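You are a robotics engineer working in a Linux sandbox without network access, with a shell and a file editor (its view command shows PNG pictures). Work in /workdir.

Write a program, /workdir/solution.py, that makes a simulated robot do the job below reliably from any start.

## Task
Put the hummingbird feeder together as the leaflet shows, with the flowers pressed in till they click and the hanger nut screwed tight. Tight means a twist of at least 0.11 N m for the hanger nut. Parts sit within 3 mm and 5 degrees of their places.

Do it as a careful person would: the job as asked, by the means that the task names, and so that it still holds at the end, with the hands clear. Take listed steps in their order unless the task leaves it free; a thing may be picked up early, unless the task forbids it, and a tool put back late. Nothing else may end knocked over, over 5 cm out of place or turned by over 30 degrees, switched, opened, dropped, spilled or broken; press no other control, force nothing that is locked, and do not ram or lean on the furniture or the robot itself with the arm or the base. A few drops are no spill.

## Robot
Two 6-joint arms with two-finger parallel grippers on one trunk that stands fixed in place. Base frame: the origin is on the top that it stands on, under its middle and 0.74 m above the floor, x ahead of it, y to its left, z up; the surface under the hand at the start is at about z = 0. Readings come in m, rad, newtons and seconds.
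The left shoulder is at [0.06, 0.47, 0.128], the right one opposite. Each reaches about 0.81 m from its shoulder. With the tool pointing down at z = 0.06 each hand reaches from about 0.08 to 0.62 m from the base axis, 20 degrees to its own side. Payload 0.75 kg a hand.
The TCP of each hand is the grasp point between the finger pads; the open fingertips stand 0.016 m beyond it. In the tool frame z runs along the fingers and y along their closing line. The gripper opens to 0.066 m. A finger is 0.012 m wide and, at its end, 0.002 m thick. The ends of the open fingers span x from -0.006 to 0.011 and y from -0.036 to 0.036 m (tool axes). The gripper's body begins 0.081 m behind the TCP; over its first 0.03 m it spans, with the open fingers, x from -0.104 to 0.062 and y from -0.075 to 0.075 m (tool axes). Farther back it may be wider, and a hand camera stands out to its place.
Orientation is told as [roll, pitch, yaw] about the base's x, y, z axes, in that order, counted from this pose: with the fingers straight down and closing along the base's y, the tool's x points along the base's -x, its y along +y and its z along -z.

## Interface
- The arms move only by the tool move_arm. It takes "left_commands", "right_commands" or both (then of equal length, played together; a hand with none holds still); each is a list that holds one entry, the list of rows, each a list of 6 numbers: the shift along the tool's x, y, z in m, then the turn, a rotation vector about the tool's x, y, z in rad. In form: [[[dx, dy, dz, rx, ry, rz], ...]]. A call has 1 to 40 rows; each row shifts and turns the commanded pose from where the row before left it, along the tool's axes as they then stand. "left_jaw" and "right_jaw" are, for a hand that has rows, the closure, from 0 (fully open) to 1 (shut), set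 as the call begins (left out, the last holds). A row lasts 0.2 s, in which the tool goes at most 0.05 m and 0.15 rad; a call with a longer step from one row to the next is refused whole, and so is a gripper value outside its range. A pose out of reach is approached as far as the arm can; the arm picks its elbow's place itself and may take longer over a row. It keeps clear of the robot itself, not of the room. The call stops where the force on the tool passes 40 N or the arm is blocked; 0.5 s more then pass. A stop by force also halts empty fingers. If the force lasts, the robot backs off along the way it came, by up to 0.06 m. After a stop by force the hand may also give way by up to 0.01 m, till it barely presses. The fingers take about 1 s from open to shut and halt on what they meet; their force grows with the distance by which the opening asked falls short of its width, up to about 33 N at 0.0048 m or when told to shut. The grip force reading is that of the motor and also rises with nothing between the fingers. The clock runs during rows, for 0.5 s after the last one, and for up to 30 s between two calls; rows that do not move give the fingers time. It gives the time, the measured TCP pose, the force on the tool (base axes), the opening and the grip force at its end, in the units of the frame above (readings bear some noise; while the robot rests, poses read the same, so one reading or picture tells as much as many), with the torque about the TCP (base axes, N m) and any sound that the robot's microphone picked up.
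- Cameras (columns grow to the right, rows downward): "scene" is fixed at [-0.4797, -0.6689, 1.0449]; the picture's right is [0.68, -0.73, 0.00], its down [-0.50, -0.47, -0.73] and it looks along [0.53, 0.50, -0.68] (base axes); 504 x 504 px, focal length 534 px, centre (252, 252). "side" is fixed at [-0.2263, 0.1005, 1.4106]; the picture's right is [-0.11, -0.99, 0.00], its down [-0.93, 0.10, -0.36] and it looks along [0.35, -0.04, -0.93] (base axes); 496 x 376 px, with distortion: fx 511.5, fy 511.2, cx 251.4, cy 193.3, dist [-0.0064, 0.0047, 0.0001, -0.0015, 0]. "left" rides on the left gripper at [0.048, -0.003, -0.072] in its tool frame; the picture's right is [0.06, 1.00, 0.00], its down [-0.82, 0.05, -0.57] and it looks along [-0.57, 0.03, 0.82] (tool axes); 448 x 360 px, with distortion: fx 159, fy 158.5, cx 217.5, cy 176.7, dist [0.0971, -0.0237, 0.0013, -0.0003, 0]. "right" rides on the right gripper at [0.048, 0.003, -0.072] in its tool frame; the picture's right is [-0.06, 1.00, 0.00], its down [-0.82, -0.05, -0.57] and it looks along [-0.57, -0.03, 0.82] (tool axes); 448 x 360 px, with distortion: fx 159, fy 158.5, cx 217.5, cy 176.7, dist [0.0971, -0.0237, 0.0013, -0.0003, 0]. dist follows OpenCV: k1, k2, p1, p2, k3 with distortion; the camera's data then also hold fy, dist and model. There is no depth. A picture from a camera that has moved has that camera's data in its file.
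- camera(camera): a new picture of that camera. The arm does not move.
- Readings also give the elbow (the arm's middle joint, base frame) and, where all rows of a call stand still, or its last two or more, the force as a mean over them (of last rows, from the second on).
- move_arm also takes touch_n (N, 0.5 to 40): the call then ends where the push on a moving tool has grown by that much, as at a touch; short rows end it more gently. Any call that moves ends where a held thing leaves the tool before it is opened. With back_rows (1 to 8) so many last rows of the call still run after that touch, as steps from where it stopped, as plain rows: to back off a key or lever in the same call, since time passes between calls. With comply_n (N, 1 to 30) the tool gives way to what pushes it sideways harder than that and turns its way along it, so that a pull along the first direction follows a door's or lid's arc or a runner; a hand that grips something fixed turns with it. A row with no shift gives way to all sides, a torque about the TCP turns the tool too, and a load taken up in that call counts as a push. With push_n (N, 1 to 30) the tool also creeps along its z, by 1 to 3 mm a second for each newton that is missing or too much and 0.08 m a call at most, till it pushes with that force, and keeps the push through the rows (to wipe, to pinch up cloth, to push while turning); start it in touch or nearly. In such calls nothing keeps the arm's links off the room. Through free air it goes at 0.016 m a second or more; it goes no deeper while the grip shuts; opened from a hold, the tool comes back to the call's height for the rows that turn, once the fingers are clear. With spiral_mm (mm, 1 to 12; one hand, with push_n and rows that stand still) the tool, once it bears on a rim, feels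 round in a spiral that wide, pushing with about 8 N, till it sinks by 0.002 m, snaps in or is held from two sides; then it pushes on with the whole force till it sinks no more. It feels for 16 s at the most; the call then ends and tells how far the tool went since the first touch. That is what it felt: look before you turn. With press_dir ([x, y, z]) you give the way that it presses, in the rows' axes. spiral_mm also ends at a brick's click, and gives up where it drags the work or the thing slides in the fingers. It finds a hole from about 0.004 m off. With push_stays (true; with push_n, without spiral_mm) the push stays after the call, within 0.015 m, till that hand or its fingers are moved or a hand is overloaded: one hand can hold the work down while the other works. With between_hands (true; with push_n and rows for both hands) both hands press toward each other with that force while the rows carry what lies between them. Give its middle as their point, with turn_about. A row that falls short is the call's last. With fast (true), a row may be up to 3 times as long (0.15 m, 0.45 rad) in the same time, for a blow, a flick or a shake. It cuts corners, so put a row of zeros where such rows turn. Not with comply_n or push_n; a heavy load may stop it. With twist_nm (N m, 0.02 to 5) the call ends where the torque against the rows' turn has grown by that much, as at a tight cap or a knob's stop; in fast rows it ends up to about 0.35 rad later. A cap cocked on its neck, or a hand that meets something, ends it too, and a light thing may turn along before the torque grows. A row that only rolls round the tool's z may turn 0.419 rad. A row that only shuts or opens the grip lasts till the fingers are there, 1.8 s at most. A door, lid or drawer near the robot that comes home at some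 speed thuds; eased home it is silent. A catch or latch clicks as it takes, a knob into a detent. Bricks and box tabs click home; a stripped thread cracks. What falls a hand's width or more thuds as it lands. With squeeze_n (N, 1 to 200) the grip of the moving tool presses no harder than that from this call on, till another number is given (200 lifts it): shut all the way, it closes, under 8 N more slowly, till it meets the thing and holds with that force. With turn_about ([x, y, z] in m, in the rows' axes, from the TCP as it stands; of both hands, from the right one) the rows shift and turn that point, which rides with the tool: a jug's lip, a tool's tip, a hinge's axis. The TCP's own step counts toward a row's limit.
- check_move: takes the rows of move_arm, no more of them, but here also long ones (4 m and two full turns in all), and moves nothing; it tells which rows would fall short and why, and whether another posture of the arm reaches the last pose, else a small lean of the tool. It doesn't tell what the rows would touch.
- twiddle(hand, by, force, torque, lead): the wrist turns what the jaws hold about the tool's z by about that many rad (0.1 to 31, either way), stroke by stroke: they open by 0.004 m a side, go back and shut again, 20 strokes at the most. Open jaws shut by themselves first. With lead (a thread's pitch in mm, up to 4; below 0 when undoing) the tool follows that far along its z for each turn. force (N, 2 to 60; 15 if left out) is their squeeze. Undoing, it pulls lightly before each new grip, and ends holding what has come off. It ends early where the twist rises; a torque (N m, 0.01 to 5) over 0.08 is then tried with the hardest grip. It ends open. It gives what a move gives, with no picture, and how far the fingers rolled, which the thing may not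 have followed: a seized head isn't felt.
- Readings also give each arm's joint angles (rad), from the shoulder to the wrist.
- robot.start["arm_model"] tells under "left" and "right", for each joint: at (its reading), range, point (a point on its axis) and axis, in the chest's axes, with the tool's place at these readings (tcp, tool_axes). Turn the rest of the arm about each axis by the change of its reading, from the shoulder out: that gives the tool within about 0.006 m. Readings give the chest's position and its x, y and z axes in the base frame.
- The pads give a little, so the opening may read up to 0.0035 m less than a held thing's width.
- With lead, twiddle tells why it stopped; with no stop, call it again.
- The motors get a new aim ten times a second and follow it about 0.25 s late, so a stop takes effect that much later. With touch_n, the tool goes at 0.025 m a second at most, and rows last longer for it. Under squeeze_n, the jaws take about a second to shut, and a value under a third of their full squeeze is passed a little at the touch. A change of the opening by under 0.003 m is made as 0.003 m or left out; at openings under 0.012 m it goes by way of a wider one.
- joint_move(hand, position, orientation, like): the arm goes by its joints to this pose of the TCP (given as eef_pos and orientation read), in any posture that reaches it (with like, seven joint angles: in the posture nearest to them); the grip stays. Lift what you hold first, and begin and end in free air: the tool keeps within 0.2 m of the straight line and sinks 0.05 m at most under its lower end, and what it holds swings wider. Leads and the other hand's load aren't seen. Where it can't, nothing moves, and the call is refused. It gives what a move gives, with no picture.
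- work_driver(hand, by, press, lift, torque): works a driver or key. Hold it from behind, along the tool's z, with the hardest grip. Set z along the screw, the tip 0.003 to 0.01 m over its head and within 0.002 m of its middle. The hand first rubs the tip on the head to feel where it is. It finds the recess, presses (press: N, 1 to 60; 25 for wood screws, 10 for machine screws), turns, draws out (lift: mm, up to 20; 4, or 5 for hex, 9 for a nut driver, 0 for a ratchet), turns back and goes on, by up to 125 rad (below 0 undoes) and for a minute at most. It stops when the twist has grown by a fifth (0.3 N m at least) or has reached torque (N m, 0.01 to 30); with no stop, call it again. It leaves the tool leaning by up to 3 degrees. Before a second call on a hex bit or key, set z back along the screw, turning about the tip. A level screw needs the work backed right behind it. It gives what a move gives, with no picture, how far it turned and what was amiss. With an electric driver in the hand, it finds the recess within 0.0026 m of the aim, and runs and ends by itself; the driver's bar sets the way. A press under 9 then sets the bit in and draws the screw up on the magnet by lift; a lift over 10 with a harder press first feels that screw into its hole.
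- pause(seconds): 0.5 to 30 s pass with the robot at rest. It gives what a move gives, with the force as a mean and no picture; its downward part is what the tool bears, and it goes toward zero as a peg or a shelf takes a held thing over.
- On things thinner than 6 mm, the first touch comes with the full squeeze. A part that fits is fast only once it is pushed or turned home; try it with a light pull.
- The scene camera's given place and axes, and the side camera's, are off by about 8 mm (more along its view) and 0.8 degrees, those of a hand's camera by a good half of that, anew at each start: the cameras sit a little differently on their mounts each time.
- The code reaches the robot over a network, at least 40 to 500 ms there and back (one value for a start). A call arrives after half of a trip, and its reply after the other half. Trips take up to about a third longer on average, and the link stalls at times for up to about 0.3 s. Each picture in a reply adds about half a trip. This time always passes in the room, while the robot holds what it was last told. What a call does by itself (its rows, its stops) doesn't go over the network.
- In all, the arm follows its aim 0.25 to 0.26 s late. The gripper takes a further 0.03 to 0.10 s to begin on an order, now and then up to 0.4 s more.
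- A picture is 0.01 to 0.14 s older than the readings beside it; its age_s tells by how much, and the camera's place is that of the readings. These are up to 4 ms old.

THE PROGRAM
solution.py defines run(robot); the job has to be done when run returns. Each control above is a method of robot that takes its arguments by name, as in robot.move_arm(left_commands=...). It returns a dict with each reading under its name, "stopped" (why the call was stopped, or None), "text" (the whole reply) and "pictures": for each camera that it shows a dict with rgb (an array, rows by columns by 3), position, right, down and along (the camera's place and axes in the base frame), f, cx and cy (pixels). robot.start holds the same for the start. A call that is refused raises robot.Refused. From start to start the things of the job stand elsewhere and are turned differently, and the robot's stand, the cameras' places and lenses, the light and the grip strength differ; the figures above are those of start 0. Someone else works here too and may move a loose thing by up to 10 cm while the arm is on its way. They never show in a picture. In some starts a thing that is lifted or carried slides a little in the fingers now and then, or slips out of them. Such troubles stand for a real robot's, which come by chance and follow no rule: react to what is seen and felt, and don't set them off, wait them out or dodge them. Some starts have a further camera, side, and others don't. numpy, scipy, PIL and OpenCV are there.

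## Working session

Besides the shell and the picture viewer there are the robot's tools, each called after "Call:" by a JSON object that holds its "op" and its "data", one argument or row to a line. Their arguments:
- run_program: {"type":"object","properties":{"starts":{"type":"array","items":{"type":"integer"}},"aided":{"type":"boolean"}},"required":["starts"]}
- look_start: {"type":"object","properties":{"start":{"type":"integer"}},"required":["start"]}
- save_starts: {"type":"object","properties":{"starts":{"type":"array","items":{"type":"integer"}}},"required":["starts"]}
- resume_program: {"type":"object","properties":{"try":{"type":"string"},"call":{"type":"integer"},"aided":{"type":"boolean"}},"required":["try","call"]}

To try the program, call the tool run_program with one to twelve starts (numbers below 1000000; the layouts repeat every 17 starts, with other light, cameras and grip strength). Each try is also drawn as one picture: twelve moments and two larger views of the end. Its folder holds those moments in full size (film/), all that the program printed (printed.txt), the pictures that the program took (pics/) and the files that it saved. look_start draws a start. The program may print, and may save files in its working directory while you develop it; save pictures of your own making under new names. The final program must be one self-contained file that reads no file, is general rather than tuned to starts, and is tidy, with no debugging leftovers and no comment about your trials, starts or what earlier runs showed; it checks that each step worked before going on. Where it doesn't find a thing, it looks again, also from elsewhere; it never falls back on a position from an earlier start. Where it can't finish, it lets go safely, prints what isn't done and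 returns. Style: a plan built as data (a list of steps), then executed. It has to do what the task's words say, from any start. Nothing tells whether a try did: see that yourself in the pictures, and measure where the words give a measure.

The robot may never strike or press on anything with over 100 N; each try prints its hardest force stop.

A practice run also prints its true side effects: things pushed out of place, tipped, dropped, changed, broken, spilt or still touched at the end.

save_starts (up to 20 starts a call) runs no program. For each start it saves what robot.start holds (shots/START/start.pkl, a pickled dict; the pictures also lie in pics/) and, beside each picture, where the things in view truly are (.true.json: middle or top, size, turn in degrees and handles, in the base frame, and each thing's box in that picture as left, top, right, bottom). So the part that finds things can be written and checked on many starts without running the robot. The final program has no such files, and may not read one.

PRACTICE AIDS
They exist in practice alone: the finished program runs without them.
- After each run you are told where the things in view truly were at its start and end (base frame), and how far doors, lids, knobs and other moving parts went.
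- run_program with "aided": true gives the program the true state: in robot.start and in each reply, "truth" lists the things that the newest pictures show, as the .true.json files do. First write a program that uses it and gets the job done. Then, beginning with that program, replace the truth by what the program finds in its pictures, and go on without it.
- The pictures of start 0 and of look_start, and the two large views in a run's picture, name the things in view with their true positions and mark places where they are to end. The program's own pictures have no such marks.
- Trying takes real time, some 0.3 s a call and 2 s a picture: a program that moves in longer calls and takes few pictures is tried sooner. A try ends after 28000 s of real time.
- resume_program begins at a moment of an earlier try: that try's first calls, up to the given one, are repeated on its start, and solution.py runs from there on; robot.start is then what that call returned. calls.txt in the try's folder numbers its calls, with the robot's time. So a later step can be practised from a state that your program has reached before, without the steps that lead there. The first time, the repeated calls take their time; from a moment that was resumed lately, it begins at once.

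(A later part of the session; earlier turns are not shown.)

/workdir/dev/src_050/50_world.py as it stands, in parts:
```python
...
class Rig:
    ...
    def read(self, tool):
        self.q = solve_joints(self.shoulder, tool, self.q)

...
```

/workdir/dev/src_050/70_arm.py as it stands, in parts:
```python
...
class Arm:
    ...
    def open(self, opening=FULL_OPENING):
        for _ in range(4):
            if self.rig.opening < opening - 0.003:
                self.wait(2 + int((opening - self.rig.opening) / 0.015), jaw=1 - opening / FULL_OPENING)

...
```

```bash
cd /workdir/dev; rm -rf src_051; cp -r src src_050b; cat > wrapl.py <<'E'
import glob, io, tokenize, re
def cands(lines, idx):
    """break candidates on physical line idx: (col, depth, indent, kind)"""
    src='\n'.join(lines)+'\n'
    toks=list(tokenize.generate_tokens(io.StringIO(src).readline))
    stack=[]; out=[]
    for k,t in enumerate(toks):
        if t.type==tokenize.OP and t.string in '([{': stack.append(t)
        elif t.type==tokenize.OP and t.string in ')]}': stack.pop()
        if t.start[0]-1==idx and stack:
            o=stack[-1]
            if t.type==tokenize.OP and t.string==',' and toks[k+1].type not in(tokenize.NL,) and toks[k+1].string not in ')]}':
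                out.append((toks[k+1].start[1],len(stack),o.start[1]+1,1))
            elif t.type==tokenize.NAME and t.string in('for','if'):
                out.append((t.start[1],len(stack),o.start[1]+1,0))
            elif t.type==tokenize.OP and t.string in('+','&','|','*','-') and lines[idx][t.start[1]-1]==' ' and lines[idx][t.end[1]]==' ':
                out.append((t.start[1],len(stack),o.start[1]+1,3))
    return out
for f in sorted(glob.glob('src/*.py')):
    L=open(f).read().split('\n'); i=0
    while i<len(L):
        l=L[i]
        if len(l)>120 and '"""' not in l:
            C=[c for c in cands(L,i) if c[0]<=121 and c[2]+len(l)-c[0]<=120 and c[0]>c[2]+12]
            if C:
                c=min(C,key=lambda c:(c[1]*2+c[3],-c[0]))
                if c[1]*2+c[3]<=5:
                    L[i:i+1]=[l[:c[0]].rstrip(),' '*c[2]+l[c[0]:]]
                    print(L[i]);print(L[i+1]);print()
                    i+=1; continue
            print('!!!',f,i+1,l);print()
        elif len(l)>120: print('!!!',f,i+1,l);print()
        i+=1
    open(f,'w').write('\n'.join(L))
E
python3 wrapl.py
```

```text
    return pose(reply[hand + '_eef_pos'],
                Rotation.from_euler('xyz', reply[hand + '_orientation']).as_matrix() @ TOOL_DOWN)

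        inside = np.zeros((int((self.height + 2 * GRID_REACH) / GRID), int((self.radius + GRID_REACH) / GRID)),
                          np.uint8)

!!! src/30_shapes_core.py 82             rows[:, :3], rows[:, 3:6], rows[:, 6:9], rows[:, 9], rows[:, 10:] = P, tangent, hint, kind, (hue, np.any(centre))

                add(np.r_[self.centre[j], 0] + rz[:, :1] * out + rz[:, 1:] * UP,
                    self.run[j, 0] * out + self.run[j, 1] * UP,

!!! src/31_shapes.py 5         (AXIS, [(0, 0), (66, 0), (67.4, 2.5), (67.7, 27.2), (64, 27), (64, 4), (7.7, 4), (7.7, 20), (5.5, 23), (0, 23)], RED),

!!! src/31_shapes.py 10         (AXIS, [(3.85, 7.3), (58, 7.3), (58, 0), (63, 0), (63, 7.3), (68.7, 7.3), (68.5, 12.5), (28.1, 13), (27.8, 26.6),

        marks=[(c, 4.25, 13, HOLE, RED) for c in fivefold(48)] + [(AXIS, 3.85, 13, HOLE, RED)], rests=[0, 180],
                   five=True),

!!! src/31_shapes.py 18         (AXIS, [(3.65, 7), (12, 7), (12, 15), (75.1, 0.6), (75.1, 3.1), (45, 13.6), (13.6, 21.5), (13.7, 41.1), (3.65, 41.1)],

    'nut': Shape(BRASS, [(AXIS, NUT_BODY, BRASS)], loose=[(0, 18), (7, 20), (10, 27), (7, 35), (0, 37)],
                 rests=[90, 0, 119]),

        rgb[..., k] += woody * ramp(rgb[..., k], 244,
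                                    252) * np.maximum(rgb[..., k + 1] * wood[k] / wood[k + 1] - rgb[..., k], 0)

    return pose(data['position'],
                Rotation.from_matrix(np.array([data['right'], data['down'], data['along']]).T).as_matrix())

        bent = np.stack([x * gain + 2 * p1 * x * y + p2 * (r2 + 2 * x * x),
                         y * gain + p1 * (r2 + 2 * y * y) + 2 * p2 * x * y], -1)

            BRASS: ramp(gold, 0.08, 0.38) * ramp(gold + 0.5 * warm, 0.05, 0.3) * ramp(gold - 0.3 * warm, 0.0, 0.15)
                     * lit,

        dark = (np.maximum.reduce([r, g, b]) < 64) & (b < 1.6 * r + 7) & (g < 1.35 * r
                                                                          + 7) & (r < 1.6 * g + 7) & (g < 2 * b + 7)

!!! src/40_picture.py 134         """Whether a patch as a whole has the colour's tone: yellow or brass, blue or grey, clear plastic or pale wood."""

        return {YELLOW: rust < 0.1, BRASS: rust > 0.07, BLUE: np.quantile(self.pale[where], 0.9) > 0.75,
                CLEAR: pale > 0.25,

        offset = steps[best] + np.clip(0.25 * (before - after) / np.minimum(before - 2 * at + after, -1e-6), -0.25,
                                       0.25)

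!!! src/45_match.py 127         """How well the fitted shape and its colour cover each other, from 0 to 1; a thin loop counts more than by its size."""

        steps = np.linspace(-1, 1, 22 + 16 * looped) * min(shape.size * (1 + 0.3 * looped), 1.3 * shape.radius
                                                           if shape.five else 1)

            loop = np.linalg.norm(np.cross(rays, apply(T, UP * shape.loose[:, 1].mean())),
                                  axis=1) < shape.loose[:, 0].max() + self.pixel

            fit -= 0.2 * ramp((0.07 - colour[beside & loop]).sum(), 0, 4) + 0.2 * ramp(colour[beside & ~loop].sum(), 2,
                                                                                       12)

        return spread([across, across, across + 0.003 * np.linalg.norm(centre)], 2 * across / self.shape.radius,
                      facing(centre))

        bumps = (weight * np.exp(-(((q - bad) * JOINT_LEVERS) ** 2).sum(-1) / 0.15 ** 2)
                 for bad, weight in self.shunned)

            return table_spread(self.shape, rot(self.local), 0.03
                                if self.misses and self.kind == 'basin' else 0.003, 0.12)

        return [(thing.shape, back @ thing.world()) for thing in self.things
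                if (thing.sure or thing.holder is rig) and thing is not but]

!!! src/50_world.py 289         """When a flower on the cover is missed, turns the feeder by as many fifths as bring its flowers to where they are seen."""

            matches = [Match(picture, flower.shape, back @ flower.world(), spread(1.5 * MM, 0.03),
                             self.in_front(rig, flower)).fit()

        loose = sorted((t for t in self.known() if t.holder is None and not t.big),
                       key=lambda t: (t.misses, t.judged_from))

            match = Match(picture, shape, inv(camera) @ shape.resting(about, R, floor), prior + self.doubt(rig, place),
                          others).fit()

                if not wanted or any(np.linalg.norm(t.place() - place) < 0.7 * shape.radius for t in self.all_of(kind)
                                     if t.sure):

!!! src/50_world.py 434                 blank(mask, lens, apply(at, np.concatenate([5 * MM * COMPASS + UP * z for z in np.arange(0.02, 0.21, 0.02)])))

    return np.concatenate([shoulder + share * (elbow - shoulder), elbow + share * (wrist - elbow)],
                          -2), np.repeat([0.06, 0.04], 9)

!!! src/60_space.py 99         """The least gap around the arm and the gripper's body, also to the arm's upper part and to the robot's posts."""

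        own = np.linalg.norm(apply(T, np.r_[BODY[::3, :3], [[0, 0, 0]]])[..., None, :] - links[..., None, :7, :],
                             axis=-1) - 0.075

        return np.minimum.reduce([self.room(T, BODY), (self.gap(links[..., 6:, :]) - radii[6:]).min(-1),
                                  own.min((-1, -2)), *posts])

!!! src/60_space.py 130         raised = [space.rig.joints_for(shifted(tools, UP * lift - np.r_[(pos(tools[0]) - space.rig.shoulder)[:2], 0] * back))

        self.sounds += ' '.join(line for line in reply['text'].lower().splitlines()
                                if 'sound' in line or 'hear' in line)

            reply = self.robot.joint_move(hand=self.hand, position=pos(T).tolist(),
                                          like=np.insert(q * mirror(self.hand), 2, 0).tolist(),

        targets = self.rig.joints_for(pose(pos(T) + share * (pos(goal) - pos(T)), exp_rot(share * spin) @ rot(T)),
                                      self.q)

!!! src/70_arm.py 152         """Has a point of the tool push down with a force, by the joints' stiffness; about are the joint angles to keep to."""

    counts = 1 + np.maximum(np.linalg.norm(pos(steps), axis=1) / 0.046,
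                            np.linalg.norm(log_rot(rot(steps)), axis=1) / 0.138).astype(int)

    score, T = best_patch(*top_view(world, views, 0.0), (0.03, LEAFLET[1]), np.arange(-40, 41, 1.5) * DEG,
                          open_behind=True)

    return next((wide for wide in openings if space.room(path, finger_balls(wide), table=False).min() > 0.004),
                opening_for(kind))

!!! src/80_grasps.py 114         """The merits of putting a part here, by the spin and the lean of its grasp; the cover keeps its turn to the basin."""

            merit = picks + (seat.merits(world, rig, thing)
                             if seat else -abs(skew)) - rig.effort(rig.joints_for(backed(tools)))

!!! src/80_grasps.py 175     """The first of the fewest seats on the table by way of which a part gets upright and into the right hand, if any."""

    picks = np.array([[pick_merits(world, rig, thing, frame)[1].max(0) for rig in rigs]
                      for frame in [squared(thing)] + [s[1] for s in stops]])

        return Seat(np.concatenate([spun(T) for T in holes if all(np.linalg.norm(pos(T) - p) > 0.02 for p in taken)]),
                    0.027)

!!! src/80_grasps.py 213     """The heights over its seat at which a part can catch on its way down: the rod's tip and shoulder, and the last rim."""

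    rod = [ROD_TOP - fit.mouth - fit.seat - less
           for less in (0, THREAD)] if kind not in ('flower', 'tube', 'nut') else []

    return isinstance(thing.holder,
                      Thing) and abs(pos(thing.local)[2] - seat) < 0.0035 and tilt_of(thing.local) < 6 * DEG

!!! src/80_grasps.py 228     return np.linalg.norm((pos(thing.world()) - pos(world['basin'].world()))[:2]) < 0.012 and thing.kind not in ('basin', 'flower')

    frames = np.array([shape.resting(spot, turn(2, spin) @ R) for R in ways for spot in spots
                       for spin in SPINS[::2]]).reshape(-1, 4, 4)

    return Seat(shifted(frames, UP * np.maximum(0.0015 - tips, 0)[:, None]), LIFT, False,
                np.repeat(costs, len(frames) // len(ways)))

        return (puts - np.clip(2.5 - picks, 0, 0.7)
                * (thing.kind != 'nut')).max() if np.isfinite(picks).any() else -np.inf

    shifts += [Shift(far * heading(way), 0) for far in (0.025, 0.045, 0.07, 0.1, 0.14)
               for way in np.arange(2, 11) * 30 * DEG]

        options = [(arm, q) for arm in self.arms.values()
                   for q in view_joints(Space(world, arm.rig, parked=True), point, far)]

!!! src/85_job.py 78         """Looks for a part, one view after another: where it was last, at patches of its colour and its twins, all over the table."""

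        arms = sorted(self.arms.values(),
                      key=lambda arm: sum(np.linalg.norm(arm.rig.shoulder - place) for place in last))

!!! src/85_job.py 218         """Looks at the feeder past the part in the hand, from as near a pose of the tool as will do; true if it is seen."""

        uv = rig.lens.project(apply(inv(tools @ rig.eye()) @ basin.world(),
                                    basin.shape.hull[basin.shape.hull[:, 2] < 0.03][::3]))

!!! src/85_job.py 288         """Where the mouth of a held part is, now or in a pose of the tool, from where it will be in the seat under it."""

!!! src/85_job.py 296         """Lowers a part gently through some offset from its seat to a depth under that; gives where it caught, if it did."""

!!! src/85_job.py 305         """Feels a part past a rim at some height over its seat: it pecks here and there, and looks again now and then."""

            if 'snap' in arm.sounds or not arm.press(force, point,
                                                     q) or np.linalg.norm((apply(arm.tool, point) - at)[:2]) > 0.004:

                     key=lambda t: 0.3 * t.tries + (np.linalg.norm(t.place() - cover.place()) + (not t.sure) * 0.2
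                                                    if t.known else 0.9))

!!! src/85_job.py 406         """Touches the rod's tip with the nut's face, beside the bore, and takes the nut's height in the hand from that."""

!!! src/85_job.py 421         """Gives the nut a first turn as it is held, so that it can then turn both ways without taking the feeder along."""

        self.world.put(nut, self.world['basin'], seat_under(self.world, nut),
                       spread([0.3 * MM, 0.3 * MM, 0.5 * MM], 0.005))

!!! src/85_job.py 430         """Takes the nut by its eye, with the fingertips just over its body; the shutting fingers turn the eye square."""
```

```bash
cd /workdir/dev; rm -rf src; cp -r src_050b src; rm -rf src_050b; cat sub.py; cat src/31_shapes.py; sed -n 72,106p src/30_shapes_core.py; sed -n 120,156p src/45_match.py
```

```text
def sub(f,a,b):
    f='/workdir/dev/'+f
    s=open(f).read(); assert s.count(a)==1,(f,a,s.count(a)); open(f,'w').write(s.replace(a,b))
AXIS = (0, 0)
NUT_BODY = [(0, 0), (13.8, 0), (13.9, 15.6), (12, 18.5), (0, 18.5)]
SHAPES = {
    'basin': Shape(RED, [
        (AXIS, [(0, 0), (66, 0), (67.4, 2.5), (67.7, 27.2), (64, 27), (64, 4), (7.7, 4), (7.7, 20), (5.5, 23), (0, 23)], RED),
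        (AXIS, hoop(89.8, 17.1, 3.1), RED),
        (AXIS, [(0, 23), (2.8, 23), (2.8, 193.6), (2, 194.8), (0, 194.8)], BRASS)],
        bars=[(*a, 17.2, *b, 17.2, 2.9) for a, b in zip(fivefold(71), fivefold(84))], rests=[0], five=True),
    'cover': Shape(RED, [
        (AXIS, [(3.85, 7.3), (58, 7.3), (58, 0), (63, 0), (63, 7.3), (68.7, 7.3), (68.5, 12.5), (28.1, 13), (27.8, 26.6),
                (26.2, 27), (26.2, 13), (3.85, 13)], RED)],
        marks=[(c, 4.25, 13, HOLE, RED) for c in fivefold(48)] + [(AXIS, 3.85, 13, HOLE, RED)], rests=[0, 180], five=True),
    'tube': Shape(CLEAR, [(AXIS, [(22, 0), (24.7, 0), (25.1, 85.2), (22, 85.2)], CLEAR)], rests=[0, 90]),
    'stopper': Shape(WHITE, [(AXIS, [(3.65, 0), (21.5, 0), (21.5, 7.5), (27, 7.5), (27.05, 17), (3.65, 17)], WHITE)],
                     marks=[(AXIS, 3.65, 17, HOLE, WHITE)], rests=[0, 180]),
    'shade': Shape(GREEN, [
        (AXIS, [(3.65, 7), (12, 7), (12, 15), (75.1, 0.6), (75.1, 3.1), (45, 13.6), (13.6, 21.5), (13.7, 41.1), (3.65, 41.1)],
         GREEN)],
        marks=[(AXIS, 3.65, 41.1, HOLE, GREEN)], rests=[0]),
    'moat': Shape(BLUE, [
        (AXIS, [(3.65, 0), (21.2, 0), (21.9, 19.3), (19, 19.3), (19, 3), (7.4, 3), (7.7, 22.1), (3.65, 22.1)], BLUE)],
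        marks=[(AXIS, 3.65, 22.1, HOLE, BLUE)], rests=[0, 90, 180]),
    'flower': Shape(YELLOW, [(c, [(0, 16.4), (5.65, 16.4), (5.78, 24.6), (0, 24.6)], YELLOW) for c in fivefold(8)] + [
        (AXIS, [(0, 0), (2.5, 0), (3.6, 1.8), (3.6, 11.8), (8, 11.8), (8.1, 16.6), (5, 24.5), (0, 24.5)], YELLOW)],
        marks=[(AXIS, 4.7, 25, OUTLINE, WHITE)], rests=[0, 60, 180, 90], five=True),
    'nut': Shape(BRASS, [(AXIS, NUT_BODY, BRASS)], loose=[(0, 18), (7, 20), (10, 27), (7, 35), (0, 37)], rests=[90, 0, 119]),
}
# Off the table the nut mirrors what is round it, so that only its edges tell.
SHINY_NUT = Shape(MIRROR, [(AXIS, NUT_BODY, MIRROR)], marks=[(AXIS, *rim, OUTLINE, MIRROR) for rim in NUT_BODY[2:4]],
                  loose=[(0, 21), (5, 24), (5, 31), (0, 34)])
PLATE = 0.013
COLLAR = Shape(RED, [(AXIS, [(26.2, 0), (28.6, 0), (28.6, 27), (26.2, 27)], RED)])
        found = []

        def circle(centre, r, z):
            count = int(np.clip(2 * np.pi * r / spacing, 12, 140))
            out = heading(np.arange(count) * 2 * np.pi / count)
            return np.r_[centre, z] + out * r, out

        def add(P, tangent, hint, kind, hue, centre):
            rows = np.empty((len(P), 12))
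            rows[:, :3], rows[:, 3:6], rows[:, 6:9], rows[:, 9], rows[:, 10:] = P, tangent, hint, kind, (hue, np.any(centre))
            found.append(rows)

        for i, j in self.corners:
            (r, z), n, m = self.a[j], self.normal[i], self.normal[j]
            if r == 0 or n[0] * m[1] - n[1] * m[0] <= 0:
                continue
            P, out = circle(self.centre[j], r, z)
            back = unit(eye - P)
            front = [(out * back).sum(1) * v[0] + back[:, 2] * v[1] for v in (n, m)]
            contour = (front[0] > 0) != (front[1] > 0)
            keep = contour | ((np.minimum(*front) > 0.25) & (n @ m < 0.3))
            add(P[keep], out[keep][:, [1, 0, 2]] * [-1, 1, 0], out[keep] * (n + m)[0] + UP * (n + m)[1],
                np.where(contour, STEP, CREASE)[keep], self.hue[j], self.centre[j])
        for j in np.nonzero((self.normal[:, 0] > 0.05) & (self.length > 2 * pixel))[0]:
            o, (nr, nz) = eye[:2] - self.centre[j], self.normal[j]
            cosine = (nr * self.a[j, 0] - nz * (eye[2] - self.a[j, 1])) / (nr * np.linalg.norm(o) + 1e-9)
            count = int(self.length[j] / spacing) + 1
            rz = self.a[j] + np.outer((np.arange(count) + 0.5) / count, self.b[j] - self.a[j])
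            for sign in (-1, 1) if abs(cosine) < 1 else ():
                out = heading(azimuth(o) + sign * np.arccos(cosine))
                add(np.r_[self.centre[j], 0] + rz[:, :1] * out + rz[:, 1:] * UP, self.run[j, 0] * out + self.run[j, 1] * UP,
                    nr * out + nz * UP, STEP, self.hue[j], self.centre[j])
        for centre, r, z, kind, hue in self.marks:
            P, out = circle(np.multiply(centre, MM), r * MM, z * MM)
            if unit(eye - P.mean(0))[2] > 0.3 and r * MM > 1.2 * pixel:

    def renumber(self, like):
        """Turns the guess of a fivefold shape by as many fifths as bring it nearest to another pose."""
        fifths = np.round(azimuth((inv(self.guess) @ like)[:3, 0]) / FIFTH)
        self.guess = self.guess @ pose(R=turn(2, fifths * FIFTH))

    def filled(self):
        """How well the fitted shape and its colour cover each other, from 0 to 1; a thin loop counts more than by its size."""
        T, lens, shape, looped = self.pose, self.picture.lens, self.shape, len(self.shape.loose) > 0
        centre = apply(T, shape.middle / (1 + looped))
        steps = np.linspace(-1, 1, 22 + 16 * looped) * min(shape.size * (1 + 0.3 * looped), 1.3 * shape.radius if shape.five else 1)
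        rays = unit(centre + np.dstack(np.meshgrid(steps, steps)).reshape(-1, 2) @ facing(centre)[:, :2].T)
        rays = rays[self.picture.free(lens.project(rays))]
        if not len(rays):
            return 0
        colour = sample(self.picture.maps[shape.colour], lens.project(rays))
        body = np.isfinite(shape.cast(pos(inv(T)), rays @ rot(T)))
        loop, fit = np.zeros(len(rays), bool), 1.0
        if looped:
            beside = np.ones(lens.size[::-1], np.uint8)
            blank(beside, lens, apply(T, shape.hull[shape.hull[:, 2] <= shape.middle[2]]))
            beside = sample(beside, lens.project(rays)) > 0
            loop = np.linalg.norm(np.cross(rays, apply(T, UP * shape.loose[:, 1].mean())), axis=1) < shape.loose[:, 0].max() + self.pixel
            fit -= 0.2 * ramp((0.07 - colour[beside & loop]).sum(), 0, 4) + 0.2 * ramp(colour[beside & ~loop].sum(), 2, 12)
        colour = colour > 0.25
        return fit * min(1.0, 1.25 * (colour & body).sum() / max(body.sum() + 1.5 * (colour & ~body & ~loop).sum(), 1))

    def judged(self):
        return self.support * self.filled() if self.view > 0.45 else 0

    def blur(self):
        """Covariance of what the shape's model leaves open, however sharp the picture."""
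        centre = apply(self.pose, self.shape.middle)
        across = 0.1 * MM + 0.1 * self.pixel
        return spread([across, across, across + 0.003 * np.linalg.norm(centre)], 2 * across / self.shape.radius, facing(centre))
```

```bash
cd /workdir/dev; sed -n 140,276p src/80_grasps.py; sed -n 26,34p src/60_space.py; sed -n 96,130p src/60_space.py
```

```text
def pick_merits(world, rig, thing, frame):
    """The tool's poses for taking a part that lies in this frame, by spin and lean, and their merits."""
    tools = gripping(thing.kind, spun(frame), thing.covered(world))
    return tools, rate(Space(world, rig, [thing], parked=True), tools, [LIFT], opening_for(thing.kind))


def best_pick(world, thing, seat):
    """The merit, the hand and the tool's pose that take a part to a seat in one go, if any; near at hand is better.
    With no seat the part is only to be got out of a tight spot, askew if need be."""
    best, middle = (-np.inf, None, None), thing.place()
    for (hand, rig), skew in product(world.rigs.items(), [0] if seat else SKEWS):
        tools, picks = pick_merits(world, rig, thing, pose(middle, turn(2, skew)) @ pose(-middle) @ squared(thing))
        if np.isfinite(picks).any():
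            merit = picks + (seat.merits(world, rig, thing) if seat else -abs(skew)) - rig.effort(rig.joints_for(backed(tools)))
            if merit.max() > best[0]:
                best = merit.max(), hand, tools[np.unravel_index(merit.argmax(), merit.shape)]
    return best


def free_spots(world, thing, count=10):
    """Roomy places on the table, well apart from each other."""
    P = level_grid([0.1, -0.42], [0.52, 0.43], 0.02, 0.012).reshape(-1, 3)
    space = Space(world, world.rigs['left'], [thing], parked=True)
    room = np.minimum.reduce([space.gap(P + thing.shape.radius * side, table=False) for side in COMPASS])
    spots = []
    for k in np.argsort(-np.minimum(room, 0.05) + 0.05 * np.linalg.norm(P - [0.25, 0, 0], axis=1)):
        if room[k] > 0.018 and all(np.linalg.norm(P[k] - spot) > 0.07 for spot in spots):
            spots.append(P[k])
    return spots[:count]


def best_stopover(world, thing, seat):
    """The first of the fewest seats on the table by way of which a part gets upright and into the right hand, if any."""
    shape, rigs, ways = thing.shape, world.rigs.values(), [np.eye(3)]
    if not any(np.isfinite(pick_merits(world, rig, thing, squared(thing))[1]).any() for rig in rigs):
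        return None
    if tilt_of(thing.world()) > 25 * DEG:
        ways += list(turn(2, SPINS[::5]) @ turn(1, FITS[thing.kind].halfway * DEG))
    stops = [(Seat(spun(shape.resting(spot, R)), LIFT, final=False), shape.resting(spot, shape.settled(R)))
             for spot in free_spots(world, thing) for R in ways]
    picks = np.array([[pick_merits(world, rig, thing, frame)[1].max(0) for rig in rigs] for frame in [squared(thing)] + [s[1] for s in stops]])
    puts = np.array([[end.merits(world, rig, thing).max(0) for rig in rigs] for end in [seat] + [s[0] for s in stops]])
    hop = (picks[:, None] + puts).max((2, 3)) - 8
    onward = hop[1:, 0]
    for _ in range(2):
        onward = np.maximum(onward, (hop[1:, 1:] + onward).max(1, initial=-np.inf))
    total = hop[0, 1:] + onward
    return stops[total.argmax()][0] if np.isfinite(total).any() else None


def seat_of(world, kind):
    """Where a part goes on the feeder."""
    if kind == 'flower':
        cover = world['cover'].world()
        holes = [cover @ pose(np.r_[hole * MM, FITS[kind].seat]) for hole in fivefold(48)]
        taken = [pos(flower.world()) for flower in world.all_of(kind) if flower.holder is world['cover']]
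        return Seat(np.concatenate([spun(T) for T in holes if all(np.linalg.norm(pos(T) - p) > 0.02 for p in taken)]), 0.027)
    height = FITS[kind].seat
    return Seat(spun(world['basin'].world() @ pose(UP * height, turn(2, -FIFTH / 4))), ROD_TOP + 0.012 - height)


def seat_under(world, thing):
    """The pose that a held part will have in the seat that it hangs over."""
    frames, T = seat_of(world, thing.kind).frames, thing.world()
    return frames[np.argmin(np.linalg.norm((pos(frames) - pos(T))[:, :2], axis=1) - 0.01 * frames[:, :3, 0] @ T[:3, 0])]


def rims(kind):
    """The heights over its seat at which a part can catch on its way down: the rod's tip and shoulder, and the last rim."""
    fit = FITS[kind]
    rod = [ROD_TOP - fit.mouth - fit.seat - less for less in (0, THREAD)] if kind not in ('flower', 'tube', 'nut') else []
    return rod + [fit.plug] * (fit.plug > 0)


def seated(thing):
    """Whether a part is down in its seat, by what was felt and seen of it."""
    seat = NUT_HOME if thing.kind == 'nut' else FITS[thing.kind].seat
    return isinstance(thing.holder, Thing) and abs(pos(thing.local)[2] - seat) < 0.0035 and tilt_of(thing.local) < 6 * DEG


def on_rod(world, thing):
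    return np.linalg.norm((pos(thing.world()) - pos(world['basin'].world()))[:2]) < 0.012 and thing.kind not in ('basin', 'flower')


def landings(world, thing):
    """The holders and the poses on them in which a part that has slipped may have stayed on the feeder."""
    holder = world['cover' if thing.kind == 'flower' else 'basin']
    if thing is holder or np.linalg.norm((thing.place() - holder.place())[:2]) > 0.1:
        return []
    seats = inv(holder.world()) @ seat_of(world, thing.kind).frames[::len(SPINS)]
    return [(holder, shifted(seat, UP * height)) for seat in seats for height in [0] + rims(thing.kind)[-2:]]


def spare_seat(world, thing):
    """Places on the table for a part that is held: upright, or as it hangs in a hand that points more or less down."""
    shape, spots = thing.shape, free_spots(world, thing, 7)
    ways = [np.eye(3), *tool_axes(0, np.arange(-48, 49, 12) * DEG) @ rot(thing.local)]
    frames = np.array([shape.resting(spot, turn(2, spin) @ R) for R in ways for spot in spots for spin in SPINS[::2]]).reshape(-1, 4, 4)
    tips = apply(frames @ inv(thing.local), FINGER_ENDS)[..., 2].min(-1)
    costs = [4 * angle_between(R[:, 2], shape.settled(R)[:, 2]) + (R[2, 2] < 0.9) for R in ways]
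    return Seat(shifted(frames, UP * np.maximum(0.0015 - tips, 0)[:, None]), LIFT, False, np.repeat(costs, len(frames) // len(ways)))


def view_joints(space, point, far):
    """Free joint angles from which a hand's camera sees a point, at about a distance, over its fingers."""
    rig = space.rig
    R = np.concatenate([tool_axes(SPINS[::2], pitch * DEG) for pitch in (-20, 5, 30)])
    q = rig.joints_for(pose(point - R @ apply(rig.eye(), unit(np.array([0, -0.35, 1])) * far), R))
    q = q[in_range(q, 0.08)]
    return q[space.clearance(q, finger_balls(FULL_OPENING)) > 0.025]


def best_shift(world, thing, enough):
    """A move of the feeder that makes a part and its seat easy to reach, unless their merit is enough as it stands."""
    basin, at, rigs = world['basin'], world['basin'].local, world.rigs.values()

    def ease(shift):
        basin.local = shift.motions(pos(at), np.ones((1, 1)))[0] @ at
        picks = np.array([pick_merits(world, rig, thing, squared(thing))[1].max() for rig in rigs])
        puts = np.array([seat_of(world, thing.kind).merits(world, rig, thing).max() for rig in rigs])
        basin.local = at
        return (puts - np.clip(2.5 - picks, 0, 0.7) * (thing.kind != 'nut')).max() if np.isfinite(picks).any() else -np.inf

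    now = ease(Shift(np.zeros(3), 0))
    if now > enough or thing.floor() > 0.018:
        return None
    shifts = [Shift(np.zeros(3), spin * DEG) for spin in (72, -72, 105, -105, 40, -40) if thing.kind == 'flower']
    shifts += [Shift(far * heading(way), 0) for far in (0.025, 0.045, 0.07, 0.1, 0.14) for way in np.arange(2, 11) * 30 * DEG]
    best = max(now + 0.2, 0), None
    for shift in shifts:
        merit = ease(shift)
        if merit > best[0] and best_pick(world, basin, shift)[0] > 3.3:
            best = merit, shift
            if merit > EASY + 0.1 * (thing.kind == 'nut'):
                break
    return best[1]
    return np.array(balls) * MM


def link_balls(points):
    """Balls along the upper arm and the forearm, in the base frame."""
    share = np.linspace(0, 1, 9)[:, None]
    shoulder, elbow, wrist = (points[..., k:k + 1, :] for k in (1, 2, 3))
    return np.concatenate([shoulder + share * (elbow - shoulder), elbow + share * (wrist - elbow)], -2), np.repeat([0.06, 0.04], 9)


    def arm_room(self, q):
        """The least gap around the arm and the gripper's body, also to the arm's upper part and to the robot's posts."""
        points, _, T = self.rig.chain(q)
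        links, radii = link_balls(points)
        own = np.linalg.norm(apply(T, np.r_[BODY[::3, :3], [[0, 0, 0]]])[..., None, :] - links[..., None, :7, :], axis=-1) - 0.075
        hub = apply(linkage(self.rig.shoulder, q)[2], HUB)
        posts = [np.linalg.norm(hub - np.r_[foot, 0] - UP * np.minimum(hub[..., 2:], top), axis=-1) - apart
                 for foot, top, apart in ((self.rig.shoulder[:2], 0.06, 0.188), ([-0.02, 0], 0.3, 0.122))]
        return np.minimum.reduce([self.room(T, BODY), (self.gap(links[..., 6:, :]) - radii[6:]).min(-1), own.min((-1, -2)), *posts])

    def clearance(self, q, balls):
        """The least gap at these joint angles; balls are the fingers and the load."""
        return np.minimum(self.arm_room(q), self.room(self.rig.chain(q)[2], balls))


def in_range(q, margin=0.0):
    return ((q > JOINT_LOW + margin) & (q < JOINT_HIGH - margin)).all(-1)


def between(a, b, step):
    return np.linspace(a, b, int(np.abs((b - a) * JOINT_LEVERS).sum() / step) + 2)


def find_route(space, start, goal, balls):
    """Joint angles to pass through from start to goal: a shortest path whose legs are checked only when tried."""
    ends = np.array([start, goal])
    margin = min(0.022, space.clearance(ends, balls).min() - 0.002)
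    rng = np.random.default_rng(0)
    for scatter, count in ((0, 0), (0.25, 60), (0.7, 250)):
        tools = space.rig.chain(between(start, goal, 0.25))[2]
        raised = [space.rig.joints_for(shifted(tools, UP * lift - np.r_[(pos(tools[0]) - space.rig.shoulder)[:2], 0] * back))
                  for lift in (0.04, 0.09, 0.16, 0.24) for back in (0, 0.25)]
        nodes = np.concatenate(raised)
        nodes[:, [3, 5]] = np.tile(between(start, goal, 0.25)[:, [3, 5]], (len(raised), 1))
```

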